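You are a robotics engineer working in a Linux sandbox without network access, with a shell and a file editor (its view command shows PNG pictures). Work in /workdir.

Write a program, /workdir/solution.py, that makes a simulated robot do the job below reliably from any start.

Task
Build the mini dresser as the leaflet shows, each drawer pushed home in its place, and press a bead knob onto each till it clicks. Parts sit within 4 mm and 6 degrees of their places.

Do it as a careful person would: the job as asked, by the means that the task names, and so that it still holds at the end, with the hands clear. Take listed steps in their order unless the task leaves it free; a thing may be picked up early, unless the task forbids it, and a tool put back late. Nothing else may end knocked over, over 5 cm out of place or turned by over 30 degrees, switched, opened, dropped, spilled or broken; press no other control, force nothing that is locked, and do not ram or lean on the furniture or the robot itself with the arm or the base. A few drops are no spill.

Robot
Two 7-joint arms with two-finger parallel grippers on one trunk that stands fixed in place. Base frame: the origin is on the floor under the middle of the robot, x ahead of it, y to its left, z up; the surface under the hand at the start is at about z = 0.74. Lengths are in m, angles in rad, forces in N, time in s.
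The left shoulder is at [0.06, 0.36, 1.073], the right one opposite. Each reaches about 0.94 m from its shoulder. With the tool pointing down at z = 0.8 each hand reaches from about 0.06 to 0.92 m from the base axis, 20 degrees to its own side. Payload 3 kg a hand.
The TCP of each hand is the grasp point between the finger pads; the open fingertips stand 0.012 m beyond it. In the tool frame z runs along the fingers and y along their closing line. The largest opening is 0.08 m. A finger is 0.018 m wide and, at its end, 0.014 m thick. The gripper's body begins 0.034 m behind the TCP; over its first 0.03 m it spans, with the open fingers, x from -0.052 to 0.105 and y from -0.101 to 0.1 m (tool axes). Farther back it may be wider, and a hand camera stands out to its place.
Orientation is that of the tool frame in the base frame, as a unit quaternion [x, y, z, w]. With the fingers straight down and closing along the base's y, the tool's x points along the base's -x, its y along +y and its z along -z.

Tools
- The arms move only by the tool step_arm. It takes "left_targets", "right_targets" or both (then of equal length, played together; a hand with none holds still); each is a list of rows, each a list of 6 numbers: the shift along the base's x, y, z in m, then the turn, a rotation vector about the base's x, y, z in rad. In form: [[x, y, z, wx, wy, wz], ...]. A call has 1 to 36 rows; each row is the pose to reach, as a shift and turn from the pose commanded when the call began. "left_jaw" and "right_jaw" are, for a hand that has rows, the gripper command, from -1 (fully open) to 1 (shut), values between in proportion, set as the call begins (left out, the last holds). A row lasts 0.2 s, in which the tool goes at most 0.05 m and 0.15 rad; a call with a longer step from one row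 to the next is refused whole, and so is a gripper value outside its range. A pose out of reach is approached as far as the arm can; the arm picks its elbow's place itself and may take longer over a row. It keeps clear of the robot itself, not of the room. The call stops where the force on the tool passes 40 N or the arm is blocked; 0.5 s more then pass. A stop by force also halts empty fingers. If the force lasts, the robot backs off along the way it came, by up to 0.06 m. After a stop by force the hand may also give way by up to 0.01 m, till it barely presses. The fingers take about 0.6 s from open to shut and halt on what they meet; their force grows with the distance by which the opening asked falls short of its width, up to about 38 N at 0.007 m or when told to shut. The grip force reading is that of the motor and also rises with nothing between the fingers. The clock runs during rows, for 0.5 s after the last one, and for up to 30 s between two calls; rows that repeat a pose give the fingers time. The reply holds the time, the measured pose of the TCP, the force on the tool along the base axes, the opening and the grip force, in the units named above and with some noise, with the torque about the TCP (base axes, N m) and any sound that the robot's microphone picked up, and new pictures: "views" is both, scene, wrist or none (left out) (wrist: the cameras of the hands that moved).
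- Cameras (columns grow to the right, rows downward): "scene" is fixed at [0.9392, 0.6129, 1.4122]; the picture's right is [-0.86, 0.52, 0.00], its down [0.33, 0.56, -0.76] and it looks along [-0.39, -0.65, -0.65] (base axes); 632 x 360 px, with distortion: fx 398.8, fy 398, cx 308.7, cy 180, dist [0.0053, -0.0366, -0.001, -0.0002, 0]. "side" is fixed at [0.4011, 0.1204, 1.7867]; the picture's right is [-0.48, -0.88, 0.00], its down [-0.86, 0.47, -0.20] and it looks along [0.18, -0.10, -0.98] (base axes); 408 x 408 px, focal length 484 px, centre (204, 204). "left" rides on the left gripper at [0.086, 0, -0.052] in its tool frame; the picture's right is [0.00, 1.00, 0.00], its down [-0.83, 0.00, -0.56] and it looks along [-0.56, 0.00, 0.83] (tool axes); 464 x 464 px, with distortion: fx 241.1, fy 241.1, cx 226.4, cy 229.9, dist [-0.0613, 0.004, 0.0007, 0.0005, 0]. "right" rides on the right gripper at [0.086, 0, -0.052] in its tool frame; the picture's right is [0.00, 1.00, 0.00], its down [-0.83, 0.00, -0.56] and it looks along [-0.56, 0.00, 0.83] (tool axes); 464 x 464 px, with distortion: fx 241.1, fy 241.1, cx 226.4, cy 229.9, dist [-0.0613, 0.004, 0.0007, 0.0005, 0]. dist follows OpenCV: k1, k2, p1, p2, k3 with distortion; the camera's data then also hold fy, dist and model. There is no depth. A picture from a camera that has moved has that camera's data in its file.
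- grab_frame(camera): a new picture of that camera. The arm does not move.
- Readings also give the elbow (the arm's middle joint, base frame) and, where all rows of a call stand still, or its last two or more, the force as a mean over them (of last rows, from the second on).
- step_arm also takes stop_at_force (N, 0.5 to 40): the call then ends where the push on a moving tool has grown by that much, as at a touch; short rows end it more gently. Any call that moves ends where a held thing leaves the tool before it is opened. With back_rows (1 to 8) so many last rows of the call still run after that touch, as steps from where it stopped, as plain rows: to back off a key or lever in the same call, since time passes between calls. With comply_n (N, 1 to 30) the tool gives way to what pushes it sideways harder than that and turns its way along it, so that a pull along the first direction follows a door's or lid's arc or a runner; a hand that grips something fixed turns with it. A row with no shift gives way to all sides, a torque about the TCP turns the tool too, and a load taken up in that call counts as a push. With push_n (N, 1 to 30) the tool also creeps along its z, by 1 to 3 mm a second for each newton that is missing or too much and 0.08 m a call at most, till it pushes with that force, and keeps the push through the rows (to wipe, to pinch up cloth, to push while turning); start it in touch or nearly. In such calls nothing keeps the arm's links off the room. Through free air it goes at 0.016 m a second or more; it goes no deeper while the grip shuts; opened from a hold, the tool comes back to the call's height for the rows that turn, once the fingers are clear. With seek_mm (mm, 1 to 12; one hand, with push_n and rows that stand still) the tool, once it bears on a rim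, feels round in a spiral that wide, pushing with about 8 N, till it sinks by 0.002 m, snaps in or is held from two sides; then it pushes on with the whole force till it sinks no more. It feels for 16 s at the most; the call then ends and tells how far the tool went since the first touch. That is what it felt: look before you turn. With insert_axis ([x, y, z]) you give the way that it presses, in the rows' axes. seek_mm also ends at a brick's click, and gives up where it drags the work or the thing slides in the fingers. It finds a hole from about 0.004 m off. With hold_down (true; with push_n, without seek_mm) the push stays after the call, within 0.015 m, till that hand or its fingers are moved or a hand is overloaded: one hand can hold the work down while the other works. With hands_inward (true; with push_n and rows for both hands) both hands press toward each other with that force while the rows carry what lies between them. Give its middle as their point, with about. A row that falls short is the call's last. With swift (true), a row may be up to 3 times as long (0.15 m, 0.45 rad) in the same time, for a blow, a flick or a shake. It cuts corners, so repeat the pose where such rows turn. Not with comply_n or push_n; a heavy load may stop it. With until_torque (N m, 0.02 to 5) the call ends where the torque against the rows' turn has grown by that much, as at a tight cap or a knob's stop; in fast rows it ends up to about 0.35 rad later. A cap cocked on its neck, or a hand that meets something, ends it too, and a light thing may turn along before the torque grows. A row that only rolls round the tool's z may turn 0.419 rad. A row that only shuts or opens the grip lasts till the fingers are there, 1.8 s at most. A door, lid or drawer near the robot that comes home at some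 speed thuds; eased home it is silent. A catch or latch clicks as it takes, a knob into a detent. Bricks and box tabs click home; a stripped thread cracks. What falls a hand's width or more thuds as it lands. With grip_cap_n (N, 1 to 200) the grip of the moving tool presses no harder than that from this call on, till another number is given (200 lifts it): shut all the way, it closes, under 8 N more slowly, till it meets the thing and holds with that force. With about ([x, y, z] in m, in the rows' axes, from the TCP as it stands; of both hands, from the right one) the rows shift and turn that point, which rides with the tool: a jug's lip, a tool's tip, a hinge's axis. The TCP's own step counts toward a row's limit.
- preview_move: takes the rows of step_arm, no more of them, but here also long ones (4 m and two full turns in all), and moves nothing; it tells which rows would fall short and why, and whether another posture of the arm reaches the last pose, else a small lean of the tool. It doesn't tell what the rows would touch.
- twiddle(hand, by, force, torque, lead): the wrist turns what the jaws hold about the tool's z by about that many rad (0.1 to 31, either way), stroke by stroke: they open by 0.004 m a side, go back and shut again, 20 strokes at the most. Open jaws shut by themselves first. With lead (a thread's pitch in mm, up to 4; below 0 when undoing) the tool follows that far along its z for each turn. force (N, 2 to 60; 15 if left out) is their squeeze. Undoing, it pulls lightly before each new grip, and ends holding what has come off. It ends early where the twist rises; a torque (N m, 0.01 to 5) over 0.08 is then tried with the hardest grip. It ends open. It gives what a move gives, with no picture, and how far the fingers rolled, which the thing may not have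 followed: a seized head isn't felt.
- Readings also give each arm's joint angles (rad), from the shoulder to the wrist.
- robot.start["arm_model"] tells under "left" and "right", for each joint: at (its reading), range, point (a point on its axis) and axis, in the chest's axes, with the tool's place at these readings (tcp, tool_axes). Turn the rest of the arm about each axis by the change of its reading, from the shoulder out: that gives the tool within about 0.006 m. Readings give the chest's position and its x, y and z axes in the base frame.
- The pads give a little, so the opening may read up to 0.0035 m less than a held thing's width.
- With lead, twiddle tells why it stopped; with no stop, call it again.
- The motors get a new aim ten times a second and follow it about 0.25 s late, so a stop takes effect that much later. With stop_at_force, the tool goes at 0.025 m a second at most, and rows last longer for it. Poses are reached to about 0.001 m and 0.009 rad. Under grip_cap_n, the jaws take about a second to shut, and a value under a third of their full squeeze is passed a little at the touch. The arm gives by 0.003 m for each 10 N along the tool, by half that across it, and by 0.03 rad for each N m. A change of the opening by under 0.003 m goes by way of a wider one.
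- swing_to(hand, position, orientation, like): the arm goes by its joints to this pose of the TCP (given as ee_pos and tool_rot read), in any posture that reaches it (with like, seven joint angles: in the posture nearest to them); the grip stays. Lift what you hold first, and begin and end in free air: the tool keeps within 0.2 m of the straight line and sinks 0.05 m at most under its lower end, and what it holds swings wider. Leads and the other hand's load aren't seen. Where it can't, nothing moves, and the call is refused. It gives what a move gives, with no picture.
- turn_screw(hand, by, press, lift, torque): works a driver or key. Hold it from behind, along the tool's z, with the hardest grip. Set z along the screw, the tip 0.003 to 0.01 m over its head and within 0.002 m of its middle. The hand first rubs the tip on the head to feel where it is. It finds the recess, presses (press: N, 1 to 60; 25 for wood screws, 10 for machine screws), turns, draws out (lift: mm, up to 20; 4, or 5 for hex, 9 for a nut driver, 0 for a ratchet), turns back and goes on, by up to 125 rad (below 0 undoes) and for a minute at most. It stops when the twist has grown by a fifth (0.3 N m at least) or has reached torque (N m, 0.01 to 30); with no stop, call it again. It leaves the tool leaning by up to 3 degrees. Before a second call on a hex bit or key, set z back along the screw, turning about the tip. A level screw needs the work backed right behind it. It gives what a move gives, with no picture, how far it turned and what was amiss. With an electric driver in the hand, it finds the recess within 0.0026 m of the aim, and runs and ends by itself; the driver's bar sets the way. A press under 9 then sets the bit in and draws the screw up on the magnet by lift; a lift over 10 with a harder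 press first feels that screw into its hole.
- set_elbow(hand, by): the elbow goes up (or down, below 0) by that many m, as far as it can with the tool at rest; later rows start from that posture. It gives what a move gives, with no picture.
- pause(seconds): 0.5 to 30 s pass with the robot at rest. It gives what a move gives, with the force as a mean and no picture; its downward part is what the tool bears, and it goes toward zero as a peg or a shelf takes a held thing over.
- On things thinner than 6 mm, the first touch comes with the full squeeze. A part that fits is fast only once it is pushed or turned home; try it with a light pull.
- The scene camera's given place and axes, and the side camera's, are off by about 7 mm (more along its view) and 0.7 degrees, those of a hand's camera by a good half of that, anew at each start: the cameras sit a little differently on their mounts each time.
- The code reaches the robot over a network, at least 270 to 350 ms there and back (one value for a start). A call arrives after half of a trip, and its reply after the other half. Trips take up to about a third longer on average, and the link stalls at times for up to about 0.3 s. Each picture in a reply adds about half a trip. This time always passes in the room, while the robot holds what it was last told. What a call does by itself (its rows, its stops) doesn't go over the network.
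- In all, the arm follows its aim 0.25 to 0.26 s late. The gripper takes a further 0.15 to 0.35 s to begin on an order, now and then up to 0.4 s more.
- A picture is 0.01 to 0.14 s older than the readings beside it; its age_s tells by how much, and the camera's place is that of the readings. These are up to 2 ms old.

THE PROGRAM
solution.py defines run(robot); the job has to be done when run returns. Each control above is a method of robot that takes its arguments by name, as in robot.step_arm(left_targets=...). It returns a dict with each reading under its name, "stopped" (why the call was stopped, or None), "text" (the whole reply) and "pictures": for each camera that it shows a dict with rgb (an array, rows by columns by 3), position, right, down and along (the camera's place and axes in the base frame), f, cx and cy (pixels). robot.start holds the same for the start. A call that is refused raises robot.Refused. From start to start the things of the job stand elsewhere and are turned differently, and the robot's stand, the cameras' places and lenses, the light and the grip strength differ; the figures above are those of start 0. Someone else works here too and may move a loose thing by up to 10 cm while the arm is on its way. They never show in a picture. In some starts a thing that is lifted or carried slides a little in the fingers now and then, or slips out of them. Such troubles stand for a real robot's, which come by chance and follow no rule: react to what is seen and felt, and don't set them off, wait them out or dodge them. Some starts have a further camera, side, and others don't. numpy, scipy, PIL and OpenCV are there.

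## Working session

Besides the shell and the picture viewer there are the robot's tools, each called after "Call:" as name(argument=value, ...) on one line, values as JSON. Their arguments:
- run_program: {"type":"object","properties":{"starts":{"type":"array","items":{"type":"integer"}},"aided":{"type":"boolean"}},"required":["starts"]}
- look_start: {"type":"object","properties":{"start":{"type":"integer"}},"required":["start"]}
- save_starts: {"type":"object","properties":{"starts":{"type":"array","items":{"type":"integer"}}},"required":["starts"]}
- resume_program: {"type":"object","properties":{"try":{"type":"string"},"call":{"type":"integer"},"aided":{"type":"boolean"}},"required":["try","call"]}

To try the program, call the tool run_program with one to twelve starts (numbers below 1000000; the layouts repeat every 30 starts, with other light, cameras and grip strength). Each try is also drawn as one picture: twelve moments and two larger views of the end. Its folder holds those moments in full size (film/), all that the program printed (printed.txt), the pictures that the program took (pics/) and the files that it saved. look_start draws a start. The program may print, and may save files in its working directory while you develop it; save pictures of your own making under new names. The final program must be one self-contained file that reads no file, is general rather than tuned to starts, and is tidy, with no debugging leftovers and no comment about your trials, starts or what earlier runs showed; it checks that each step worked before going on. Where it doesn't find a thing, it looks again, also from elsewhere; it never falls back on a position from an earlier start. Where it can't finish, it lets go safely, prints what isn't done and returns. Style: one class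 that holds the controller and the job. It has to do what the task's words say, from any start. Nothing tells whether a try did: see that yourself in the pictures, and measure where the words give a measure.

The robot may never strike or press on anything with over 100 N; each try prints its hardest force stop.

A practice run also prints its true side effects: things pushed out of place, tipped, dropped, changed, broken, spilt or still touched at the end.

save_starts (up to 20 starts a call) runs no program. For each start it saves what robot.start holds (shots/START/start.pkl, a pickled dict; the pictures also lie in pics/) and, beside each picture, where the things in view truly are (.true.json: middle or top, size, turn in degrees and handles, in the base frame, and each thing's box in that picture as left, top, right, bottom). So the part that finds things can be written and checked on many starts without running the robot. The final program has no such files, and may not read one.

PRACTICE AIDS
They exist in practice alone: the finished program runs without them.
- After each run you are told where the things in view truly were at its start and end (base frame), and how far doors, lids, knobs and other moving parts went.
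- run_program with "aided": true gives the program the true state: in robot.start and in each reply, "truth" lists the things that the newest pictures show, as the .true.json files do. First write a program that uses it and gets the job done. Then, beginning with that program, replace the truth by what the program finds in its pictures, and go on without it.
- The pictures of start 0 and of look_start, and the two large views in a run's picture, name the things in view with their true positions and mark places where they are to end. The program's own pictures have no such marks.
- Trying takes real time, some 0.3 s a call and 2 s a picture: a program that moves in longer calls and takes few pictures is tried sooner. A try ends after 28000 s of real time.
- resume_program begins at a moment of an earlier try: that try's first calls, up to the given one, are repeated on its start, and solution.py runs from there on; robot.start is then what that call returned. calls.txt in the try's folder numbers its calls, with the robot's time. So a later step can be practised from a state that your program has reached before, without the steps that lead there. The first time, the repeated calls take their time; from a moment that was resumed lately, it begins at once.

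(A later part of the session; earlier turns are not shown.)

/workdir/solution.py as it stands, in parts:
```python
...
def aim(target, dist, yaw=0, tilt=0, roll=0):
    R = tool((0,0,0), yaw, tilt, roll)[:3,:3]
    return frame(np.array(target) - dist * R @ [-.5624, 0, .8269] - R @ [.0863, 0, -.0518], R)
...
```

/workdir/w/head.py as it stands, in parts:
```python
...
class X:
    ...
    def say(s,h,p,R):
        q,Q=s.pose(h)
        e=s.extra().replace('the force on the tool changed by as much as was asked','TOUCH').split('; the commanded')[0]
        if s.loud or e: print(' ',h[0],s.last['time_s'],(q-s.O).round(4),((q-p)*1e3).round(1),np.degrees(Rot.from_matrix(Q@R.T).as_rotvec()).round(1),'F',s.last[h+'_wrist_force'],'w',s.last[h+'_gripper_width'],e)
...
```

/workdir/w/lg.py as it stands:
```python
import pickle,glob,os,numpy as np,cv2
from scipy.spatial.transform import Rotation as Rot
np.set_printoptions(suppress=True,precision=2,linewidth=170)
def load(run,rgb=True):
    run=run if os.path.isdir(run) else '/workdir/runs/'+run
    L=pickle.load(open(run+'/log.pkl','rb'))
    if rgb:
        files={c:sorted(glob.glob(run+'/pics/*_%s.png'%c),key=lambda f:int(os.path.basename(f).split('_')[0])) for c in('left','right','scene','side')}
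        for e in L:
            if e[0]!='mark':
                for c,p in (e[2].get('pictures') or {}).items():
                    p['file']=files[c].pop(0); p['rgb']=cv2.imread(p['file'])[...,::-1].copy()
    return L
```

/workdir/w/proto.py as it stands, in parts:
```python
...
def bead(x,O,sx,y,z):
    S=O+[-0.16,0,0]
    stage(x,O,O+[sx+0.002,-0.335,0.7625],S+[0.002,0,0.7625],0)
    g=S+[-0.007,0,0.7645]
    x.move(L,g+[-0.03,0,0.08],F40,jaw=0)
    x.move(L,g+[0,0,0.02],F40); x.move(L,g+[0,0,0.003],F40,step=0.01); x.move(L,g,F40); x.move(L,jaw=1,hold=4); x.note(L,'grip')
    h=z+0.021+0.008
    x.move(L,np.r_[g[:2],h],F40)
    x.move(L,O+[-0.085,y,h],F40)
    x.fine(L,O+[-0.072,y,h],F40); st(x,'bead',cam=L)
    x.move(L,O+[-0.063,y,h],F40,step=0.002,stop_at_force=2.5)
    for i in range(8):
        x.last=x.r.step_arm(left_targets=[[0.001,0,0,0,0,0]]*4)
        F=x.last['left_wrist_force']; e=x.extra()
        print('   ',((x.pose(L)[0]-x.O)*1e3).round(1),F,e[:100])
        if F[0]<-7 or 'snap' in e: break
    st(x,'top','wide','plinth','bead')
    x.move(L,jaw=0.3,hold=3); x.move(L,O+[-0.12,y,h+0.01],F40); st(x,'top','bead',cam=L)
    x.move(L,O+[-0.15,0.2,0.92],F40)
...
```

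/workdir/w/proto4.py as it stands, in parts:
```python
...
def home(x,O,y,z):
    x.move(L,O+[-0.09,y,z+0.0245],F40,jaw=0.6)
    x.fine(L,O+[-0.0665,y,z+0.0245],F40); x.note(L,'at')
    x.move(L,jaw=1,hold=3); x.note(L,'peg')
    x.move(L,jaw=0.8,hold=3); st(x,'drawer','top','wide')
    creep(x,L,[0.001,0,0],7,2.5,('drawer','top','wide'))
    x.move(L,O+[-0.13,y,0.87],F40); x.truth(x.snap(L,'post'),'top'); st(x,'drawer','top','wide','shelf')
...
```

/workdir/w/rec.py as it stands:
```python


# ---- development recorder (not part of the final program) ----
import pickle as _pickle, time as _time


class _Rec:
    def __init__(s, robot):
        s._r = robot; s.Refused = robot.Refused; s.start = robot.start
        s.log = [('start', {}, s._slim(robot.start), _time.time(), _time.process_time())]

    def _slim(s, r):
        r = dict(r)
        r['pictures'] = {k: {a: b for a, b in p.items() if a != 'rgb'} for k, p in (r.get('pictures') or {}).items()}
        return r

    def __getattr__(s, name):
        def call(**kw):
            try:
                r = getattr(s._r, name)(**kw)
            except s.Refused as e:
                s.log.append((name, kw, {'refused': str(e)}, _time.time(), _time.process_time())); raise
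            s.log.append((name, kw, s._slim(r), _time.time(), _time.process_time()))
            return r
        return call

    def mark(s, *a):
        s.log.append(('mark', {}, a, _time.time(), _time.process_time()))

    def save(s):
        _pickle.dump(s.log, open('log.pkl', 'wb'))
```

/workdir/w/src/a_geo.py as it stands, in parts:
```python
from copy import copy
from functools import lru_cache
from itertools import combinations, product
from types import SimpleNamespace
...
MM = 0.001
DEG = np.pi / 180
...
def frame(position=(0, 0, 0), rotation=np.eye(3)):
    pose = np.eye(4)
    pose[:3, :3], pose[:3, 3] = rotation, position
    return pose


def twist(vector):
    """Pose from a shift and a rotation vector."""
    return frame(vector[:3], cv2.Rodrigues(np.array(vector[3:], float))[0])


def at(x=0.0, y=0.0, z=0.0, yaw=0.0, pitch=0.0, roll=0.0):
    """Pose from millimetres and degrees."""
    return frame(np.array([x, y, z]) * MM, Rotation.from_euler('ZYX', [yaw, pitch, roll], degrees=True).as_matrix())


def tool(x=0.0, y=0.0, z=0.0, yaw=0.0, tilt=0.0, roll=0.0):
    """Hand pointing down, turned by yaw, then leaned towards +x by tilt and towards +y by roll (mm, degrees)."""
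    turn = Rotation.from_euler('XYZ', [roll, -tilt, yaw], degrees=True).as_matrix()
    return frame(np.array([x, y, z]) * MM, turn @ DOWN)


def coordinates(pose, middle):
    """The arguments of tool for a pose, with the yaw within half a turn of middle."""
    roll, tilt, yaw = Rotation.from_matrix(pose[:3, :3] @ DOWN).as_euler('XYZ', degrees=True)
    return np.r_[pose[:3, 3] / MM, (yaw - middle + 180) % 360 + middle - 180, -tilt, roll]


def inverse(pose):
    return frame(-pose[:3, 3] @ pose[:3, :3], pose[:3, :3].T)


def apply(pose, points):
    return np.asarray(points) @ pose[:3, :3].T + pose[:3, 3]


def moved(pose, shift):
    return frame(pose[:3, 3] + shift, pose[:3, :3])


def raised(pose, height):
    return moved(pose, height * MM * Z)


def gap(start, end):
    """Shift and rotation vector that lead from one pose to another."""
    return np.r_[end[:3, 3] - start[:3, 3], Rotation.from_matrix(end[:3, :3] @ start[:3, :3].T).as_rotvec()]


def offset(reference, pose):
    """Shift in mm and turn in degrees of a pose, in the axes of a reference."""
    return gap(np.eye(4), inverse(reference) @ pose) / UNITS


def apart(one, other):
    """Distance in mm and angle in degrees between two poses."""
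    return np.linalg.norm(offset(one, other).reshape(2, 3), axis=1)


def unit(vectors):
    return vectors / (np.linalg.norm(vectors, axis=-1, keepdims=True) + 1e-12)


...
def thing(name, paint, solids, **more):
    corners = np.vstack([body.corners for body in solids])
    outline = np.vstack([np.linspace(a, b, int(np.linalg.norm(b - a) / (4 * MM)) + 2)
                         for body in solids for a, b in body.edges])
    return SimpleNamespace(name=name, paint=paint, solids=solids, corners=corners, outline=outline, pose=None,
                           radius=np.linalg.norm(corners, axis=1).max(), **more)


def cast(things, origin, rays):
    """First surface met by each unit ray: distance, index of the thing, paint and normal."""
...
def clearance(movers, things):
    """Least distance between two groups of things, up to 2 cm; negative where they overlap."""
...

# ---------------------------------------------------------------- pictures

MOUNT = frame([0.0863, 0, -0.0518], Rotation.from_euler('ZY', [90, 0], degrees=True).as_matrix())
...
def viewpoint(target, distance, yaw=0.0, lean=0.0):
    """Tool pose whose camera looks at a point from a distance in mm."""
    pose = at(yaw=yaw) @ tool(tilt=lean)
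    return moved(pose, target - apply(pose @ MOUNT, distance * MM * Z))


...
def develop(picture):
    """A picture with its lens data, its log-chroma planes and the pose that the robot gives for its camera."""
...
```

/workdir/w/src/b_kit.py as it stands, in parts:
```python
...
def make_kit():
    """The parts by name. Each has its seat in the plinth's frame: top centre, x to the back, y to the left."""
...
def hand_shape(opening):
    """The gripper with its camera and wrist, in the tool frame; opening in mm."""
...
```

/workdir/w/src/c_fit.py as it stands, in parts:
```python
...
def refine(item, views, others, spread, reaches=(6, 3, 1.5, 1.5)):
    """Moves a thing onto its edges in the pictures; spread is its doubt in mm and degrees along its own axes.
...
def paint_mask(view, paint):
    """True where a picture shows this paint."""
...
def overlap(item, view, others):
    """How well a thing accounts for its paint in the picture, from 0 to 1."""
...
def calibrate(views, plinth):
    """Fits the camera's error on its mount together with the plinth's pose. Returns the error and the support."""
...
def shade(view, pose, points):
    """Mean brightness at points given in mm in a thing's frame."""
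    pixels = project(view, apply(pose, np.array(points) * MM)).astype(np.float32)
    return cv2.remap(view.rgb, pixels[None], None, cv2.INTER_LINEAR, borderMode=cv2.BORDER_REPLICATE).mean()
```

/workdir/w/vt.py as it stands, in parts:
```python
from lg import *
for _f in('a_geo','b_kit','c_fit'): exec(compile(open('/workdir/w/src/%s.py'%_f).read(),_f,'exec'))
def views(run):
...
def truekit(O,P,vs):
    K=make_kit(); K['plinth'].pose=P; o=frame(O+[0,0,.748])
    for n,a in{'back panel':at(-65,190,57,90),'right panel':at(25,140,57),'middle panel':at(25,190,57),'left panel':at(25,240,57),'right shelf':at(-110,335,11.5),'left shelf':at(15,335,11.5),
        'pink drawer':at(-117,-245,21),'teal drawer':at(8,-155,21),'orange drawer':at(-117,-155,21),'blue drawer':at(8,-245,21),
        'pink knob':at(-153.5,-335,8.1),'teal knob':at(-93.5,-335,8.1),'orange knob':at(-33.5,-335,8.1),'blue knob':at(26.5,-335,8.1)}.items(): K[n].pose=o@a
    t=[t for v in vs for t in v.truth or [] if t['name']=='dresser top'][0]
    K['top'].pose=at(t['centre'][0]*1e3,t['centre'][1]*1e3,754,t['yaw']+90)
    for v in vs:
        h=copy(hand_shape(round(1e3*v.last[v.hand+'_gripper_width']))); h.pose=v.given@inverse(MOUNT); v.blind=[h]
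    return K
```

```bash
cd /workdir/w; cat > src/d_robot.py <<'EOF'


# ---------------------------------------------------------------- the robot

BOARD_HEIGHT = 0.748
ATTEMPTS = 6
FOUND = 0.3
FRONT = (-180, 40)
HANDOVER = (-160, 0)


class DresserBuilder:
    """The left hand assembles. The right hand watches it and passes it the parts that lie on the right.

    A step that goes wrong raises RuntimeError and is begun again from what the cameras then show.
    """

    def __init__(self, robot):
        self.robot = robot
        self.kit = make_kit()
        self.plinth = self.kit['plinth']
        self.built = []
        self.left, self.right = self.hands = [
            SimpleNamespace(name=name, side=side, mount=np.eye(4), bias=np.zeros(3), load=None)
            for name, side in (('left', 1), ('right', -1))]
        self.read(robot.start)
        for hand in self.hands:
            self.view(hand, robot.start)
            hand.aim = hand.pose

    # ------------------------------------------------------------ moving

    def read(self, reply):
        self.text = reply['text']
        for hand in self.hands:
            turn = Rotation.from_quat(reply[f'{hand.name}_tool_rot']).as_matrix()
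            hand.force = np.array(reply[f'{hand.name}_wrist_force'])
            hand.opening = reply[f'{hand.name}_gripper_width'] / MM
            self.update(hand, frame(reply[f'{hand.name}_ee_pos'] + hand.bias, turn))

    @staticmethod
    def update(hand, pose):
        hand.pose = pose
        if hand.load:
            hand.load.pose = pose @ hand.hold

    @staticmethod
    def route(hand, poses, pace, eased=True):
        """Poses that lead through the given ones, at most pace mm and a fifth as many degrees apart."""
        stops, path = [coordinates(pose, -70 * hand.side) for pose in poses], []
        for start, end in zip(stops, stops[1:]):
            rows = max(np.linalg.norm(end[:3] - start[:3]) / pace, np.abs(end[3:] - start[3:]).sum() / 8)
            if rows > 0.001:
                share = np.linspace(0, 1, int(rows * (1.5 if eased else 1)) + 2)[1:]
                share = share * share * (3 - 2 * share) if eased else share
                path += [tool(*(start + part * (end - start))) for part in share]
        return path or poses[-1:]

    def play(self, hand, path, **options):
        """Sends a path to the arm and keeps track of the commanded pose. Returns whether it ended at a touch."""
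        while path:
            rows = list(takewhile(lambda row: np.linalg.norm(row[3:]) < 2.8, (gap(hand.aim, p) for p in path[:36])))
            reply = self.robot.step_arm(**{f'{hand.name}_targets': [row.tolist() for row in rows]}, **options)
            self.read(reply)
            touched = 'changed by as much as was asked' in self.text
            if touched:
                line = unit(rows[-1][:3])
                hand.aim = moved(hand.aim, line * (line @ gap(hand.aim, hand.pose)[:3]))
            elif reply['stopped'] or 'out of reach' in self.text:
                hand.aim = hand.pose
                self.mark('short', hand.name, self.text)  #DBG
            else:
                hand.aim, path = path[len(rows) - 1], path[len(rows):]
                if np.linalg.norm(hand.force) < 2 and np.abs(rows[-1][:3]).max() > 3 * MM:
                    error = gap(hand.aim, hand.pose) * (1 if (apart(hand.aim, hand.pose) > (3, 1.5)).any() else 0.2)
                    hand.aim = frame(hand.aim[:3, 3] + error[:3], twist(error)[:3, :3] @ hand.aim[:3, :3])
            self.mark('aim', hand.name, hand.aim, hand.pose, touched)  #DBG
            if hand.load and (hand.opening < hand.width - 2.5 or 'left the tool' in self.text):
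                part, hand.load = hand.load, None
                part.loose = True
                raise RuntimeError(f'the {part.name} slipped out of the fingers')
            if reply['stopped'] and not touched:
                raise RuntimeError(f'the {hand.name} arm was stopped')
            if touched or 'out of reach' in self.text:
                return touched
        return False

    def move(self, hand, *poses, pace=45, **options):
        return self.play(hand, self.route(hand, [hand.aim, *poses], pace), **options)

    def feel(self, hand, goal, force, pace):
        """Goes straight towards a pose, pace mm a row, till the given force is met."""
        return self.play(hand, self.route(hand, [hand.aim, goal], pace, eased=False), stop_at_force=force)

    @staticmethod
    def jaw(hand, opening):
        return {} if opening is None else {f'{hand.name}_jaw': 1 - opening / 40}

    def open(self, hand, opening):
        """Sets the fingers' opening in mm; 0 grips."""
        hand.load = None
        self.play(hand, [hand.aim] * 2, **self.jaw(hand, opening))

    @staticmethod
    def body(hand, pose=None, opening=0):
        shape = copy(hand_shape(round(max(opening, hand.opening) if pose is None else opening)))
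        shape.pose = hand.pose if pose is None else pose
        return shape

    def around(self, *parts):
        """The located parts other than these."""
        return [other for other in self.kit.values()
                if other.pose is not None and not other.loose and not any(other is part for part in parts)]

    def room(self, hand, pose, opening, ignore=None):
        """Clearance in mm of the hand and its load at a pose."""
        movers = [self.body(hand, pose, opening)]
        if hand.load:
            movers.append(copy(hand.load))
            movers[1].pose = pose @ hand.hold
        things = self.around(hand.load, ignore) + [self.body(other) for other in self.hands if other is not hand]
        lowest = min(apply(mover.pose, mover.corners)[:, 2].min() for mover in movers)
        return min(clearance(movers, things), lowest - self.floor() + 8 * MM) / MM

    def travel(self, hand, goal, opening=None):
        """Goes to a pose by the lowest way that is free."""
        widest = max(hand.opening, opening or 0)
        margin = min(self.room(hand, hand.aim, widest), self.room(hand, goal, widest), 9) - 1
        start, end = (coordinates(pose, -70 * hand.side) for pose in (hand.aim, goal))
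        ways = [[goal]]
        for height in max(start[2], end[2]) + np.array([0, 25, 55, 95, 140]):
            up, over = (tool(*stop[:2], height, *stop[3:]) for stop in (start, end))
            turn = (start[3:] + end[3:]) / 2
            ways += [[up, *corner, over, goal] for corner in (
                [], [tool(start[0], end[1], height, *turn)], [tool(end[0], start[1], height, *turn)])]
        for way in ways:
            if all(self.room(hand, pose, widest) > margin for pose in self.route(hand, [hand.aim, *way], 12, False)):
                return self.move(hand, *way, **self.jaw(hand, opening))
        raise RuntimeError(f'the {hand.name} hand has no free way')

    def reaches(self, hand, *poses):
        path = self.route(hand, [hand.aim, *poses], 45, False)
        rows = [gap(hand.aim, pose).tolist() for pose in path[::-4][::-1]]
        try:
            return 'fall short' not in self.robot.preview_move(**{f'{hand.name}_targets': rows})['text']
        except self.robot.Refused:
            return False

    # ------------------------------------------------------------ looking

    def floor(self):
        return BOARD_HEIGHT if self.plinth.pose is None else self.plinth.pose[2, 3] - self.plinth.rest * MM

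    def site(self, x, y, z):
        """A point given in mm from the middle of the plinth's upper face."""
        return apply(self.plinth.pose, np.array([x, y, z]) * MM)

    def seat(self, part):
        return self.plinth.pose @ part.seat

    def on_board(self, position):
        x, y, _ = apply(inverse(self.plinth.pose), position) / MM
        return -330 < x < 95 and abs(y) < 480

    def view(self, hand, reply):
        view = develop(reply['pictures'][hand.name])
        view.camera = view.given @ hand.mount
        pose = view.given @ inverse(MOUNT)
        hand.bias = hand.bias + gap(hand.pose, pose)[:3]
        self.update(hand, pose)
        view.blind = [self.body(other) for other in self.hands]
        self.seen = getattr(self, 'seen', 0) + 1; view.number = self.seen; self.mark('view', view.number, hand.name, view.camera, [(h.pose, h.opening) for h in self.hands])  #DBG
        return view

    def look(self, hand, goal=None, opening=None):
        if goal is not None:
            self.travel(hand, goal, opening)
        return self.view(hand, self.robot.grab_frame(camera=hand.name))

    def fit(self, part, views, spread, reaches=(6, 3, 1.5, 1.5)):
        """Measures a part that is about where it is thought to be. Returns whether the pictures show it there."""
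        before, others = part.pose, self.around(part)
        score = refine(part, views, others, spread, reaches) * max(overlap(part, view, others) for view in views)
        self.note('fit', part, before, score, views)  #DBG
        if score < FOUND:
            part.pose = before
        return score >= FOUND

    def register(self, view):
        """Measures the plinth anew; what is built on it goes along."""
        before = self.plinth.pose
        if self.fit(self.plinth, [view], (1, 1, 0, 0, 0, 0.5), (4, 2, 1.5)):
            for part in self.built:
                part.pose = self.plinth.pose @ inverse(before) @ part.pose

    def watch(self):
        """Pictures from both hands, the right one's brought into line with the left one's by the plinth."""
        near, far = self.look(self.left), self.look(self.right)
        self.register(near)
        plinth = copy(self.plinth)
        if refine(plinth, [far], self.around(self.plinth), (1, 1, 1, 0, 0, 0), (4, 2, 1.5)) > FOUND:
            far.camera = moved(far.camera, gap(plinth.pose, self.plinth.pose)[:3])
        self.mark('anchor', far.number, far.camera)  #DBG
        return [near, far]

    def spot(self, part, view):
        """Searches a picture for a part at rest. Returns whether it was found."""
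        others = self.around(part)
        score, pose = spot(part, view, others, self.floor(), self.on_board)
        if score > 1.4 * FOUND:
            before = part.pose  #DBG
            part.pose, part.loose = pose, False
            self.note('spot', part, before, score, [view])  #DBG
        return score > 1.4 * FOUND

    def search(self, hand, parts, outlooks=()):
        """Looks over the hand's half of the board till the parts are found."""
        sweep = [viewpoint(self.site(x, y * hand.side, 0), distance, yaw * hand.side, -10) for x, y, distance, yaw in (
            (-130, 60, 280, 0), (-60, 270, 270, 0), (-60, 180, 250, -40), (-150, -60, 260, -30), (-170, 250, 240, 0))]
        for part in parts:
            part.loose = True
        for outlook in [*outlooks, *sweep]:
            view = self.look(hand, outlook, 80)
            parts = [part for part in parts if not self.spot(part, view)]
            if not parts:
                return
        raise RuntimeError('could not find the ' + ', '.join(part.name for part in parts))

    def survey(self):
        """Finds the plinth, and on it each hand camera's true place."""
        for x, y in (420, 0), (480, 0), (380, 60), (440, -100):
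            posts = {'left': tool(x, 330 + y, 1080, -15), 'right': tool(x, y - 220, 1080, 15)}
            views = {hand.name: self.look(hand, posts[hand.name], 80) for hand in self.hands}
            score, pose = max((spot(self.plinth, view, [], BOARD_HEIGHT) for view in views.values()),
                              key=lambda pair: pair[0])
            if score > 1.5 * FOUND:
                break
        else:
            raise RuntimeError('could not find the plinth')
        self.plinth.pose = pose @ at(yaw=0 if pose[0, 0] > 0 else 180)
        for hand, angles in ((self.right, (75, -70)), (self.left, (60, -90))):
            rounds = [views[hand.name]] + [
                self.look(hand, viewpoint(self.site(0, 0, 0), *stand))
                for stand in ((280, 0, -20), (255, angles[0]), (225, 0), (255, angles[1]))]
            hand.mount, support = calibrate(rounds, self.plinth)
            self.note('cal', self.plinth, None, support, rounds); self.mark('mount', hand.name, hand.mount)  #DBG
            if support < 0.4:
                raise RuntimeError(f'the {hand.name} camera could not be calibrated')
            if hand is self.right:
                self.travel(hand, self.plinth.pose @ tool(-150, -340, 250, 20))

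    def find_carcass(self):
        """Finds the panels, shelves and top. The uprights stand in their racks in the order in which they go in."""
        parts = [self.kit[name] for name in ('top', 'back panel', 'left panel', 'middle panel', 'right panel',
                                             'right shelf', 'left shelf')]
        self.search(self.left, parts, [viewpoint(self.site(*point), *stand) for point, stand in (
            ((0, 130, 20), (230, 0, 0)), ((-20, 220, 20), (260, -35, -10)), ((-20, 200, 20), (260, 35, -5)))])
        uprights, shelves = parts[2:5], parts[5:]
        for part, pose in zip(uprights, sorted((part.pose for part in uprights), key=lambda pose: -pose[1, 3])):
            part.pose = pose
        for part, pose in zip(shelves, sorted((part.pose for part in shelves), key=lambda pose: pose[0, 3])):
            part.pose = pose

    # ------------------------------------------------------------ handling

    def locate(self, hand, part):
        """Measures a part from above before it is gripped; searches for it if it is no longer there."""
        view = self.look(hand)
        if self.fit(part, [view], (5, 5, 1.5, 1, 1, 5)) and not (part.paint == 'brown' and hand is self.right):
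            return
        if not self.spot(part, view):
            part.loose = True
            if hand is self.left and part.paint not in ('yellow', 'white', 'purple'):
                raise RuntimeError(f'the {part.name} is not where it was put')
            self.search(hand, [part], [viewpoint(part.pose[:3, 3], 260, 0, -10)])
        elif part.paint == 'brown' and hand is self.right:
            self.orient_knob(part, view)

    def choose_grip(self, hand, part, grips):
        """The first of the grips that is free and within reach, with its width and the opening for it."""
        for grip, width, opening in grips:
            goal = part.pose @ grip
            fingers = self.body(hand, goal, opening)
            goal = moved(goal, Z * max(self.floor() + 1.5 * MM - apply(goal, fingers.corners)[:, 2].min(), 0))
            yaw = coordinates(goal, -70 * hand.side)[3]
            if (abs(yaw + 70 * hand.side) < 165 and goal[2, 2] < -0.7
                    and all(self.room(hand, raised(goal, height), opening, part) > 3 for height in (0, 20, 40, 65))
                    and self.reaches(hand, raised(goal, 65), goal)):
                return inverse(part.pose) @ goal, width, opening
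        raise RuntimeError(f'the {part.name} lies where it cannot be gripped')

    def pick(self, hand, part, grips, lift, stand_off=np.eye(4)):
        """Grips a part and lifts it. The grips are a function of the part, as its pose may change."""
        if hand.load is part:
            return
        if part.loose:
            self.search(hand, [part], [viewpoint(part.pose[:3, 3], 260, 0, -10)])
        for _ in range(5):
            (grip, width, opening), before = self.choose_grip(hand, part, grips(part)), part.pose
            self.travel(hand, raised(part.pose @ grip, 65) @ stand_off, opening)
            self.locate(hand, part)
            if (apart(before, part.pose) < (10, 8)).all():
                break
        else:
            raise RuntimeError(f'the {part.name} does not stay in one place')
        goal = part.pose @ grip
        self.move(hand, raised(goal, 45))
        self.move(hand, goal, pace=7, stop_at_force=4)
        if apart(hand.pose, goal)[0] < 2.5:
            self.open(hand, 0)
        if abs(hand.opening - width) > 3:
            self.open(hand, opening)
            self.move(hand, raised(hand.aim, 60))
            raise RuntimeError(f'the fingers did not close on the {part.name}')
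        miss = offset(hand.pose, goal)
        hand.load, hand.width, hand.hold = part, hand.opening, at(miss[0], 0, miss[2]) @ inverse(grip)
        hand.grip, hand.source, hand.clear = hand.hold, part.pose, opening
        self.move(hand, raised(hand.aim, lift), pace=12)

    def gauge(self, hand, views):
        """Measures how the load sits in the fingers. Returns how far it has slid, in mm and degrees."""
        part = hand.load
        across = np.abs(hand.hold[1, :3]) > 0.7
        spread = np.r_[np.where(across, 0.7, 5), np.where(across, 5, 0.7)]
        if not (self.fit(part, views, spread, (10, 5, 2.5, 1.5)) or self.fit(part, views, 3 * spread, (24, 12, 6, 3, 1.5))):
            raise RuntimeError(f'the {part.name} is not seen in the fingers')
        hand.hold = inverse(hand.pose) @ part.pose
        self.mark('slid', part.name, offset(hand.grip, hand.hold))  #DBG
        return apart(hand.grip, hand.hold)

    @staticmethod
    def bearing(hand, pose):
        """The tool pose that puts the load at a pose."""
        return pose @ inverse(hand.hold)

    def lower(self, hand, target, height, pace=2):
        """Lowers the load from a height onto a pose. Returns whether it got there; if not, lifts it again."""
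        self.move(hand, self.bearing(hand, raised(target, height)), pace=15)
        self.feel(hand, self.bearing(hand, raised(target, -2)), 4, pace)
        self.mark('lower', hand.load.name, offset(target, hand.load.pose), hand.force)  #DBG
        if hand.load.pose[2, 3] - target[2, 3] < 2 * MM:
            return True
        self.move(hand, self.bearing(hand, raised(target, height + 4)), pace=10)
        return False

    def release(self, hand, lift=50):
        self.open(hand, hand.clear)
        self.move(hand, raised(hand.aim, lift), pace=25)

    def set_down(self, hand, target):
        """Puts the load down gently, on whatever it meets first."""
        self.travel(hand, self.bearing(hand, raised(target, 22)))
        self.feel(hand, self.bearing(hand, raised(target, 5)), 3, 3)
        if np.linalg.norm(hand.force) < 2 and hand.load.pose[2, 3] - target[2, 3] < 6 * MM:
            self.feel(hand, self.bearing(hand, raised(target, -1.5)), 3, 1.5)
        self.release(hand)

    def confirm(self, part, views, within=(3, 4)):
        """Checks that a part sits in its place."""
        if not self.fit(part, views, (2, 2, 1, 1, 1, 1.5)):
            raise RuntimeError(f'the {part.name} is not seen in its place')
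        if (apart(self.seat(part), part.pose) > within).any():
            raise RuntimeError(f'the {part.name} is not home')

    # ------------------------------------------------------------ the steps

    @staticmethod
    def nudges(step):
        """Offsets to try in turn, in two directions."""
        return step * np.array([(0, 0), (0, 0), (0, 1), (0, -1), (1, 0), (-1, 0), (0, 2), (0, -2)])

    def stand_guard(self):
        """Puts the right hand where its camera sees the dresser from the side."""
        self.travel(self.right, viewpoint(self.site(0, 0, 45), 410, 55, 33), 80)

    def stand_panel(self, part):
        hand = self.left
        grips = [tool(25, 0, 39, 180)] if part.name == 'back panel' else [tool(-10, 0, 39, 0, 5), tool(-10, 0, 39)]
        self.pick(hand, part, lambda _: [(grip, 5, 24) for grip in grips], 28, at(y=-30))
        self.stand_guard()
        self.travel(hand, self.bearing(hand, self.seat(part) @ at(x=-14, z=28)))
        for shift in self.nudges(0.9):
            self.gauge(hand, self.watch())
            if self.lower(hand, self.seat(part) @ at(*shift), 18):
                self.release(hand, 55)
                return self.confirm(part, self.watch())
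        raise RuntimeError(f'the {part.name} does not go into its groove')

    def bay(self, part, views):
        """A shelf's or drawer's seat, centred between the two uprights as they stand."""
        seat, sway = self.seat(part), []
        for name in 'middle panel', 'left panel' if part.seat[1, 3] > 0 else 'right panel':
            panel = self.kit[name]
            self.fit(panel, views, (0.5, 0.7, 0, 0.7, 0, 0.4), (3, 1.5, 1.5))
            front = np.array([-40 * MM, 0, part.seat[2, 3] - panel.seat[2, 3]])
            sway.append(apply(inverse(self.seat(panel)) @ panel.pose, front)[1] / MM)
        self.mark('sway', part.name, sway)  #DBG
        return seat @ at(y=np.clip(np.mean(sway), -2, 2))

    def entered(self, part):
        """Whether a shelf or drawer already lies in its bay, short of home."""
        x, y, z, *turn = offset(self.seat(part), part.pose)
        return self.left.load is not part and not part.loose and x > -42 and max(abs(y), abs(z), *np.abs(turn)) < 5

    def shelf_grips(self, part):
        flip = at(yaw=0 if part.pose[0, 0] > 0 else 180)
        part.pose = part.pose @ flip
        return [(tool(-37.5, 0, 4, 0, tilt), 54, 78) for tilt in (14, 11, 8, 5, 2)]

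    def enter_shelf(self, part):
        hand = self.left
        self.pick(hand, part, self.shelf_grips, 15)
        self.stand_guard()
        self.travel(hand, self.bearing(hand, self.seat(part) @ at(x=-100, z=4)))
        for dz, dy in self.nudges(1.2):
            views = self.watch()
            self.gauge(hand, views)
            bay = self.bay(part, views) @ at(0, dy, 2.5 + dz)
            self.move(hand, self.bearing(hand, bay @ at(x=-88)), pace=10)
            self.feel(hand, self.bearing(hand, bay @ at(x=-22)), 4, 4)
            self.mark('enter', part.name, offset(self.seat(part), part.pose), hand.force)  #DBG
            if offset(bay, part.pose)[0] > -25:
                self.move(hand, raised(hand.aim, -1.7 - dz), pace=1.5)
                self.open(hand, 68)
                return self.move(hand, moved(hand.aim, -35 * MM * bay[:3, 0]), pace=15)
            self.move(hand, self.bearing(hand, bay @ at(x=-100)), pace=15)
        raise RuntimeError(f'the {part.name} does not go onto its rails')

    def slide_shelf(self, part):
        hand = self.left
        if not self.entered(part):
            self.enter_shelf(part)
        self.travel(hand, self.seat(part) @ tool(-95, 0, 7.5, 0, 22), 10)
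        self.move(hand, self.seat(part) @ tool(-60, 0, 7.5, 0, 22), pace=7, stop_at_force=4)
        self.feel(hand, self.seat(part) @ tool(-55.3, 0, 7.5, 0, 22), 2.5, 1.2)
        self.move(hand, self.seat(part) @ tool(-100, 0, 25, 0, 22), pace=25)
        part.pose = self.seat(part)
        self.confirm(part, self.watch())

    def top_grips(self, part):
        grips = [(tool(0, 0, 20, yaw), 13 if yaw % 180 else 44, 36 if yaw % 180 else 68) for yaw in (0, 90, 180, 270)]
        return sorted(grips, key=lambda grip: abs(coordinates(part.pose @ grip[0], -70)[3] + 60) - 2 * grip[1])

    def orient_top(self, part):
        """Shows the top's underside to the right camera, to learn on which side its back groove runs."""
        hand = self.left
        yaw = coordinates(hand.aim, -70)[3]
        shown = self.plinth.pose @ tool(-175, 50, 135, -180 if yaw < -135 else -90 if yaw < -45 else 0, 0, -38)
        self.travel(hand, shown)
        for lean in 56, 62:
            view = self.look(self.right, viewpoint(part.pose[:3, 3], 370, 78, lean), 80)
            self.fit(part, [view], (5, 5, 5, 2, 2, 2))
            back, front = (shade(view, part.pose, [(x + dx, y, -6) for dx in (-1.5, 0, 1.5)
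                                                   for y in (-40, -30, -20, 20, 30, 40)]) for x in (41.5, -41.5))
            self.mark('under', back, front)  #DBG
            if min(back, front) < 0.85 * max(back, front):
                break
        else:
            raise RuntimeError('the grooves under the top are not seen')
        if back > front:
            hand.hold, hand.grip, hand.source = (pose @ at(yaw=180) for pose in (hand.hold, hand.grip, hand.source))
        self.stand_guard()

    def panel_tops(self, views):
        """The top's seat, centred on the panels' upper edges as they stand."""
        shifts = []
        for panel in self.built[:4]:
            self.fit(panel, views, (0.7, 0.7, 0.3, 1, 0.5, 0.4), (4, 2, 1.5))
            edge = panel.rest * MM * Z
            shifts.append((apply(panel.pose, edge) - apply(self.seat(panel), edge))[:2])
        self.mark('tops', np.array(shifts) / MM)  #DBG
        return moved(self.seat(self.kit['top']), np.r_[(np.min(shifts, 0) + np.max(shifts, 0)) / 2, 0])

    def fit_top(self, part):
        hand = self.left
        self.pick(hand, part, self.top_grips, 30)
        self.orient_top(part)
        self.travel(hand, self.bearing(hand, self.seat(part) @ at(z=30)))
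        for shift in self.nudges(1.0):
            views = self.watch()
            self.gauge(hand, views)
            if self.lower(hand, self.panel_tops(views) @ at(*shift), 12, 1.2):
                self.release(hand, 50)
                return self.confirm(part, self.watch())
        raise RuntimeError('the top does not go onto the panels')

    def orient_knob(self, part, view):
        """Turns a bead's model so that its hole is at the right end."""
        end = 8.5 * np.sign(offset(part.pose, view.camera)[0])
        ring = [(end, np.cos(angle), np.sin(angle)) for angle in np.arange(8) * 45 * DEG]
        inner, outer = (shade(view, part.pose, np.array(ring) * (1, radius, radius)) for radius in (0.8, 3.8))
        self.mark('hole', part.name, inner / outer, end)  #DBG
        if (inner < 0.68 * outer) != (end > 0):
            part.pose = part.pose @ at(yaw=180)
            self.fit(part, [view], (2, 2, 1, 0, 0, 3))

    def stand_by(self):
        """Puts the left hand beside the dresser, leaning towards its front."""
        hand = self.left
        if abs(coordinates(hand.aim, -70)[3] - FRONT[0]) > 60 or coordinates(hand.aim, -70)[4] < 20:
            self.travel(hand, self.plinth.pose @ tool(-120, 30, 214, FRONT[0]))
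            self.travel(hand, self.plinth.pose @ tool(-130, 60, 200, *FRONT))
        self.travel(hand, self.plinth.pose @ tool(-140, 210, 165, *FRONT))

    def pass_over(self, part, grips, lift, stand_off=np.eye(4)):
        """The right hand brings a part in front of the dresser."""
        self.stand_by()
        self.pick(self.right, part, lambda _: grips, lift, stand_off)
        self.set_down(self.right, self.plinth.pose @ at(*HANDOVER, part.rest - self.plinth.rest))
        self.travel(self.right, self.plinth.pose @ tool(-130, -290, 170))

    def enter_drawer(self, part):
        hand = self.left
        self.pass_over(part, [(tool(0, 0, 4, yaw), 52, 76) for yaw in (0, 180)]
                       + [(tool(-35, 0, 17, yaw), 5, 26) for yaw in (90, -90)], 15)
        self.pick(hand, part, lambda _: [(tool(-35, 0, 4, *FRONT), 54, 80)], 15)
        self.travel(hand, self.bearing(hand, self.seat(part) @ at(x=-112, z=3)))
        for dz, dy in self.nudges(1.0):
            view = self.look(hand)
            self.register(view)
            if (self.gauge(hand, [view]) > (9, 9)).any():
                raise RuntimeError(f'the {part.name} has slid in the fingers')
            bay = self.bay(part, [view]) @ at(0, dy, 1.8 + dz)
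            self.move(hand, self.bearing(hand, bay @ at(x=-96)), pace=10)
            self.feel(hand, self.bearing(hand, bay @ at(x=-22)), 4, 4)
            self.mark('enter', part.name, offset(self.seat(part), part.pose), hand.force)  #DBG
            if offset(bay, part.pose)[0] > -30:
                self.open(hand, 68)
                self.move(hand, moved(hand.aim, -25 * MM * bay[:3, 0]), pace=15)
                return bay @ at(0, -dy, -1.8 - dz)
            self.move(hand, self.bearing(hand, bay @ at(x=-112)), pace=15)
        raise RuntimeError(f'the {part.name} does not go into its bay')

    def face(self, part):
        """A picture of the dresser's front, around a part's place."""
        seat = self.seat(part)
        view = self.look(self.left, moved(self.plinth.pose @ tool(-150, 0, 10, *FRONT), part.seat[:3, 3] * (0, 1, 0.8)))
        self.register(view)
        return view

    def insert_drawer(self, part):
        """Slides a drawer in by its front plate, then steers it home by its peg."""
        hand = self.left
        bay = self.bay(part, [self.face(part)]) if self.entered(part) else self.enter_drawer(part)

        def pinch(depth, dy=0.0):
            return bay @ at(depth, dy) @ tool(-52.5, 0, 3.3, *FRONT)

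        self.travel(hand, pinch(-34), 16)
        self.move(hand, pinch(-8.5), pace=6, stop_at_force=4)
        self.open(hand, 0)
        for dy in 0, 0.7, -0.7, 1.4, -1.4:
            self.move(hand, pinch(-8, dy), pace=2)
            self.feel(hand, pinch(-0.5, dy), 2.5, 0.7)
            self.mark('home', part.name, offset(pinch(0), hand.pose), hand.force, hand.opening)  #DBG
            if offset(bay, hand.pose)[0] - offset(bay, pinch(0))[0] > -2.5:
                break
        self.open(hand, 14)
        self.move(hand, moved(hand.aim, -30 * MM * bay[:3, 0]), pace=20)
        part.pose = self.seat(part)
        self.confirm(part, [self.face(part)])

    def press_knob(self, part):
        hand, drawer = self.left, self.kit[part.name.replace('knob', 'drawer')]
        self.pass_over(part, [(tool(2, 0, 6.5, yaw), 16, 40) for yaw in (0, 180)], 12, at(x=25))
        self.pick(hand, part, lambda _: [(tool(-7, 0, 8.5, *FRONT), 16, 40)], 12)
        self.travel(hand, self.bearing(hand, self.seat(part) @ at(x=-75)))
        for count, (dz, dy) in enumerate(self.nudges(1.0)):
            if count % 2 == 0:
                self.move(hand, self.bearing(hand, self.seat(part) @ at(x=-75)), pace=25)
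                view = self.look(hand)
                self.register(view)
                self.fit(drawer, [view], (1.5, 1, 0.3, 0, 0, 0.7), (4, 2, 1.5))
                if (self.gauge(hand, [view]) > (4, 12)).any():
                    raise RuntimeError(f'the {part.name} has slid in the fingers')
            peg = self.seat(part) @ at(0, offset(self.seat(part), drawer.pose @ at(x=-44))[1] + dy, dz)
            self.move(hand, self.bearing(hand, peg @ at(x=-10)), pace=20)
            if self.snap(hand, peg):
                self.open(hand, 30)
                self.move(hand, moved(hand.aim, -30 * MM * peg[:3, 0]), pace=20)
                part.pose = self.seat(part)
                return self.confirm(part, [self.face(part)], (3, 30))
            self.move(hand, self.bearing(hand, peg @ at(x=-11)), pace=4)
        raise RuntimeError(f'the {part.name} does not click on')

    def snap(self, hand, peg):
        """Presses the bead onto its peg. Returns whether it clicked."""
        self.feel(hand, self.bearing(hand, peg @ at(x=-2)), 2.5, 0.7)
        self.mark('peg', hand.load.name, offset(peg, hand.load.pose), hand.force, 'snap' in self.text)  #DBG
        while 'snap' not in self.text:
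            if not -4 < offset(peg, hand.load.pose)[0] < 3 or hand.force @ peg[:3, 0] < -6:
                return False
            self.play(hand, [moved(hand.aim, 0.7 * MM * peg[:3, 0])] * 2)
            self.mark('peg', hand.load.name, offset(peg, hand.load.pose), hand.force, 'snap' in self.text)  #DBG
        return True

    # ------------------------------------------------------------ the job

    def attempt(self, step, part):
        """Runs a step till it works. Returns whether it did."""
        for count in range(ATTEMPTS):
            try:
                self.mark('step', part.name, count)  #DBG
                step(part)
                self.built.append(part)
                return True
            except (RuntimeError, self.robot.Refused) as setback:
                print(f'{part.name}: {setback}')
                self.mark('setback', part.name, str(setback))  #DBG
                self.let_go(count == ATTEMPTS - 1 or step in (self.insert_drawer, self.press_knob))
        return False

    def let_go(self, unload):
        """Frees the hands after a setback; a load goes back to where it was taken from."""
        for hand in self.hands:
            with suppress(RuntimeError, self.robot.Refused):
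                if hand.load and unload:
                    self.set_down(hand, hand.source)

    def parts(self, kind):
        return [part for part in self.kit.values() if part.name.endswith(kind)]

    def assemble(self):
        self.survey()
        self.find_carcass()
        for step, kind in (self.stand_panel, 'panel'), (self.slide_shelf, 'shelf'), (self.fit_top, 'top'):
            for part in self.parts(kind):
                if not self.attempt(step, part):
                    return
        self.stand_by()
        self.search(self.right, self.parts('drawer'), [viewpoint(self.site(-55, -220, 0), 260, 0, -15)])
        drawers = [self.attempt(self.insert_drawer, part) for part in self.parts('drawer')]
        knobs = [part for part, fitted in zip(self.parts('knob'), drawers) if fitted]
        self.stand_by()
        self.search(self.right, knobs, [viewpoint(self.site(x, -335, -10), 190, 0, -10) for x in (-60, -120, 0)])
        for part in knobs:
            self.attempt(self.press_knob, part)

    def run(self):
        try:
            self.assemble()
        except (RuntimeError, self.robot.Refused) as setback:
            print(setback)
        for hand in self.hands if self.plinth.pose is not None else ():
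            with suppress(RuntimeError, self.robot.Refused):
                turn = coordinates(hand.aim, -70 * hand.side)[3:]
                self.travel(hand, self.plinth.pose @ tool(-140, 270 * hand.side, 200, *turn))
        missing = [part.name for part in list(self.kit.values())[1:] if not any(part is done for done in self.built)]
        print('Not done: ' + ', '.join(missing) if missing else 'The dresser is built.')

    def mark(self, *what):  #DBG
        self.robot.mark(*what)  #DBG

    def note(self, kind, part, before, score, views):  #DBG
        self.mark(kind, part.name, before, part.pose, score, [view.number for view in views], {other.name: other.pose for other in self.around()})  #DBG


def run(robot):
    robot = _Rec(robot)  #DBG
    try: DresserBuilder(robot).run()  #DBG
    finally: robot.save()  #DBG
    return  #DBG
    DresserBuilder(robot).run()
EOF
python - <<'EOF'
s=open('/workdir/w/src/a_geo.py').read()
s=s.replace("from copy import copy","from contextlib import suppress\nfrom copy import copy").replace("combinations, product","combinations, product, takewhile").replace("outline=outline, pose=None,\n                           radius","outline=outline, pose=None,\n                           loose=False, radius")
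open('/workdir/w/src/a_geo.py','w').write(s)
EOF
cat > build.py <<'EOF'
import sys,re
src=''.join(open('/workdir/w/src/%s.py'%f).read() for f in('a_geo','b_kit','c_fit','d_robot'))
if 'final' in sys.argv:
    src='\n'.join(l for l in src.split('\n') if not l.endswith('#DBG')); src=re.sub(r'\n{4,}','\n\n\n',src)
else: src+=open('/workdir/w/rec.py').read()
compile(src,'solution.py','exec'); open('/workdir/solution.py','w').write(src); print(src.count('\n'),'lines')
EOF
python build.py; python - <<'EOF'
import sys; sys.path.insert(0,'/workdir/w')
from lg import *
import glob
L=load('012_start33',False)
for e in L:
    if e[0]=='step_arm' and ('reach' in e[2]['text'] or e[2]['stopped']): print(e[2]['stopped'], [l for l in e[2]['text'].split('\n') if 'reach' in l]); break
EOF
grep -h -o "stopped in row.*" /workdir/runs/01[01]*/printed.txt | cut -c1-200 | sed 's/row [0-9]*//' | sort | uniq -c
```

```text
1178 lines
None ['right hand out of reach, approached as far as the arm can: row 13 (row 13: the arm is stretched; short by 0.025 m and 0.017 rad)']
     42 stopped in  (left hand): TOUCH
     12 stopped in  (left hand): the force on the tool passed its limit at 40 N (the readings are from after the stop)
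      1 stopped in  (left hand): the force on the tool passed its limit at 40 N (the readings are from after the stop) (hand on the other arm)
      1 stopped in  (left hand): the force on the tool passed its limit at 43 N (the readings are from after the stop)
      1 stopped in  (left hand): the force on the tool passed its limit at 48 N (the readings are from after the stop)
      1 stopped in  (left hand): the force on the tool passed its limit at 49 N (the readings are from after the stop)
      2 stopped in  (left hand): the force on the tool passed its limit at 51 N (the readings are from after the stop)
      1 stopped in  (left hand): the force on the tool passed its limit at 55 N (the readings are from after the stop)
      1 stopped in  (left hand): the force on the tool passed its limit at 59 N (the readings are from after the stop)
      1 stopped in  (left hand): the force on the tool passed its limit at 72 N (the readings are from after the stop)
      1 stopped in  (left hand): the held thing left the tool
     41 stopped in  (right hand): TOUCH
      9 stopped in  (right hand): the force on the tool passed its limit at 40 N (the readings are from after the stop)
      2 stopped in  (right hand): the force on the tool passed its limit at 41 N (the readings are from after the stop)
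      1 stopped in  (right hand): the force on the tool passed its limit at 44 N (the readings are from after the stop)
      4 stopped in  (right hand): the force on the tool passed its limit at 45 N (the readings are from after the stop)
      3 stopped in  (right hand): the force on the tool passed its limit at 46 N (the readings are from after the stop)
      1 stopped in  (right hand): the force on the tool passed its limit at 47 N (the readings are from after the stop)
      1 stopped in  (right hand): the force on the tool passed its limit at 48 N (the readings are from after the stop)
      1 stopped in  (right hand): the force on the tool passed its limit at 49 N (the readings are from after the stop)
      2 stopped in  (right hand): the force on the tool passed its limit at 50 N (the readings are from after the stop)
      1 stopped in  (right hand): the force on the tool passed its limit at 53 N (the readings are from after the stop)
      1 stopped in  (right hand): the force on the tool passed its limit at 55 N (the readings are from after the stop)
      1 stopped in  (right hand): the held thing left the tool
```

```bash
cd /workdir/w; cat > mock.py <<'EOF'
import sys,os,numpy as np,time
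src=open('/workdir/solution.py').read(); exec(compile(src,'/workdir/solution.py','exec'))
np.set_printoptions(suppress=True,precision=1,linewidth=170)
RGB={'wood':(150,127,100),'white':(170,167,175),'yellow':(170,155,30),'orange':(160,70,15),'teal':(15,120,108),'blue':(20,60,140),'purple':(85,55,120),'pink':(150,62,95),'brown':(62,40,35),'groove':(60,54,8),'hand':(60,60,60)}
class Mock:
    class Refused(Exception): pass
    def __init__(s,O=(600,20),top=(-150,30,70)):
        s.K=K=make_kit(); s.o=o=at(*O,748); K['plinth'].pose=o@at(z=18); s.rows=s.calls=s.pics=0
        for n,a in{'back panel':at(-65,190,57,90),'right panel':at(25,140,57),'middle panel':at(25,190,57),'left panel':at(25,240,57),'right shelf':at(-110,335,11.5),'left shelf':at(15,335,11.5),
            'pink drawer':at(-117,-245,21),'teal drawer':at(8,-155,21),'orange drawer':at(-117,-155,21),'blue drawer':at(8,-245,21),'top':at(top[0],top[1],6,top[2]),
            'pink knob':at(-153.5,-335,8.1),'teal knob':at(-93.5,-335,8.1),'orange knob':at(-33.5,-335,8.1),'blue knob':at(26.5,-335,8.1)}.items(): K[n].pose=o@a
        s.board=thing('b','wood',[box((-230,90),400,(-8,0),'wood')]); s.board.pose=o
        s.P={'left':tool(556,278,991),'right':tool(572,-306,1052)}; s.w={'left':80,'right':80}; s.held={}
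        s.start=s.reply(); s.start['pictures']={h:s.pic(h) for h in s.P}
    def reply(s,text=''):
        r={'text':text,'stopped':None,'pictures':{}}
        for h,P in s.P.items(): r.update({h+'_ee_pos':list(P[:3,3]),h+'_tool_rot':list(Rotation.from_matrix(P[:3,:3]).as_quat()),h+'_wrist_force':[0,0,0],h+'_gripper_width':s.w[h]*MM})
        return r
    def pic(s,h):
        s.pics+=1; C=s.P[h]@MOUNT; uv=np.mgrid[:464,:464][::-1].reshape(2,-1).T; rays=unit(np.c_[(uv-230)/241,np.ones(len(uv))])@C[:3,:3].T
        hs=[]
        for g in s.P: b=copy(hand_shape(round(s.w[g]))); b.pose=s.P[g]; b.solids=b.solids[:5]; hs.append(b)
        hit=cast(list(s.K.values())+[s.board]+hs,C[:3,3],rays)
        im=np.array([RGB[p] for p in PAINTS])[hit.paint]*(0.75+0.25*hit.normal@unit(np.array([-.3,.4,.85])))[:,None]; im[hit.index<0]=(150,148,155)
        im=cv2.GaussianBlur(im.reshape(464,464,3),(0,0),.6).astype(np.uint8)
        return dict(rgb=im,position=C[:3,3],right=C[:3,0],down=C[:3,1],along=C[:3,2],f=241,cx=230,cy=230)
    def grab_frame(s,camera): return {'pictures':{camera:s.pic(camera)}}
    def preview_move(s,**k): return {'text':'ok'}
    def step_arm(s,**k):
        h='left' if 'left_targets' in k else 'right'; R=np.array(k[h+'_targets']); s.rows+=len(R); s.calls+=1; text=''
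        assert len(R)<=36
        T=[np.eye(4)]+[twist(r) for r in R]
        for a,b in zip(T,T[1:]):
            d=apart(a,b)
            if d[0]>50 or d[1]>8.59: raise s.Refused('long row %s'%d)
        if h+'_jaw' in k:
            s.w[h]=40*(1-k[h+'_jaw'])
            if s.w[h]>0:
                if h in s.held:
                    p=s.held.pop(h)[0]
                    if h=='left':
                        if 'knob' in p.name: pass
                        else: print('  released',p.name,offset(s.o@at(z=18)@p.seat,p.pose))
                        if p.name.endswith(('shelf','drawer')): p.pose=s.o@at(z=18)@p.seat
            else:
                ys=np.arange(-40,40,.25); best=None
                for p in list(s.K.values())[1:]:
                    pts=apply(inverse(p.pose)@s.P[h],np.c_[ys*0,ys,ys*0+9]*MM); ins=np.any([((pts@b.planes[:,:3].T+b.planes[:,3])<0).all(1) for b in p.solids],0)
                    if ins.any() and ('drawer' not in p.name or apart(p.pose,s.o@at(z=18)@p.seat)[0]>20): s.w[h]=np.ptp(ys[ins]); s.held[h]=(p,inverse(s.P[h])@p.pose)
        s.P[h]=frame(s.P[h][:3,3]+R[-1,:3],T[-1][:3,:3]@s.P[h][:3,:3])
        if h in s.held:
            p,H=s.held[h]; p.pose=s.P[h]@H
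            if 'knob' in p.name and h=='left' and -54<offset(s.o,p.pose)[0]: text='heard: snap'
        return s.reply(text)
def mark(self,*a):
    if a[0] in('fit','spot','cal'):
        if a[4]<0.45 or a[0]!='fit': print('   ',a[0],a[1],'%.2f'%a[4])
    elif a[0] in('step','slid','under','hole'): print(*a,'|',m.calls,m.rows,m.pics,int(time.process_time()))
DresserBuilder.mark=mark
m=Mock(*eval(sys.argv[1])) if sys.argv[1:] else Mock()
DresserBuilder(m).run(); print(m.calls,m.rows,m.pics)
EOF
timeout 570 python mock.py 2>&1 | tail -90
```

```text
could not find the plinth
Not done: back panel, right panel, middle panel, left panel, right shelf, left shelf, top, pink drawer, teal drawer, orange drawer, blue drawer, pink knob, teal knob, orange knob, blue knob
8 38 10
```

```bash
cd /workdir/w; cat > /tmp/x.py <<'EOF'
s=open('/workdir/w/mock.py').read(); exec(s[:s.index('def mark')])
m=Mock(); ims=[]
for h,P in(('left',tool(420,330,1080,-15)),('right',tool(420,-220,1080,15))):
    m.P[h]=P; p=m.pic(h); v=develop(p); ims+=[p['rgb'],np.dstack([paint_mask(v,'yellow')*255]*3).astype(np.uint8)]
    print(spot(make_kit()['plinth'],v,[],0.748))
cv2.imwrite('a.png',np.hstack(ims)[::-1,::-1,::-1])
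EOF
python /tmp/x.py
```

```text
(0.0, None)
(0.0, None)
```

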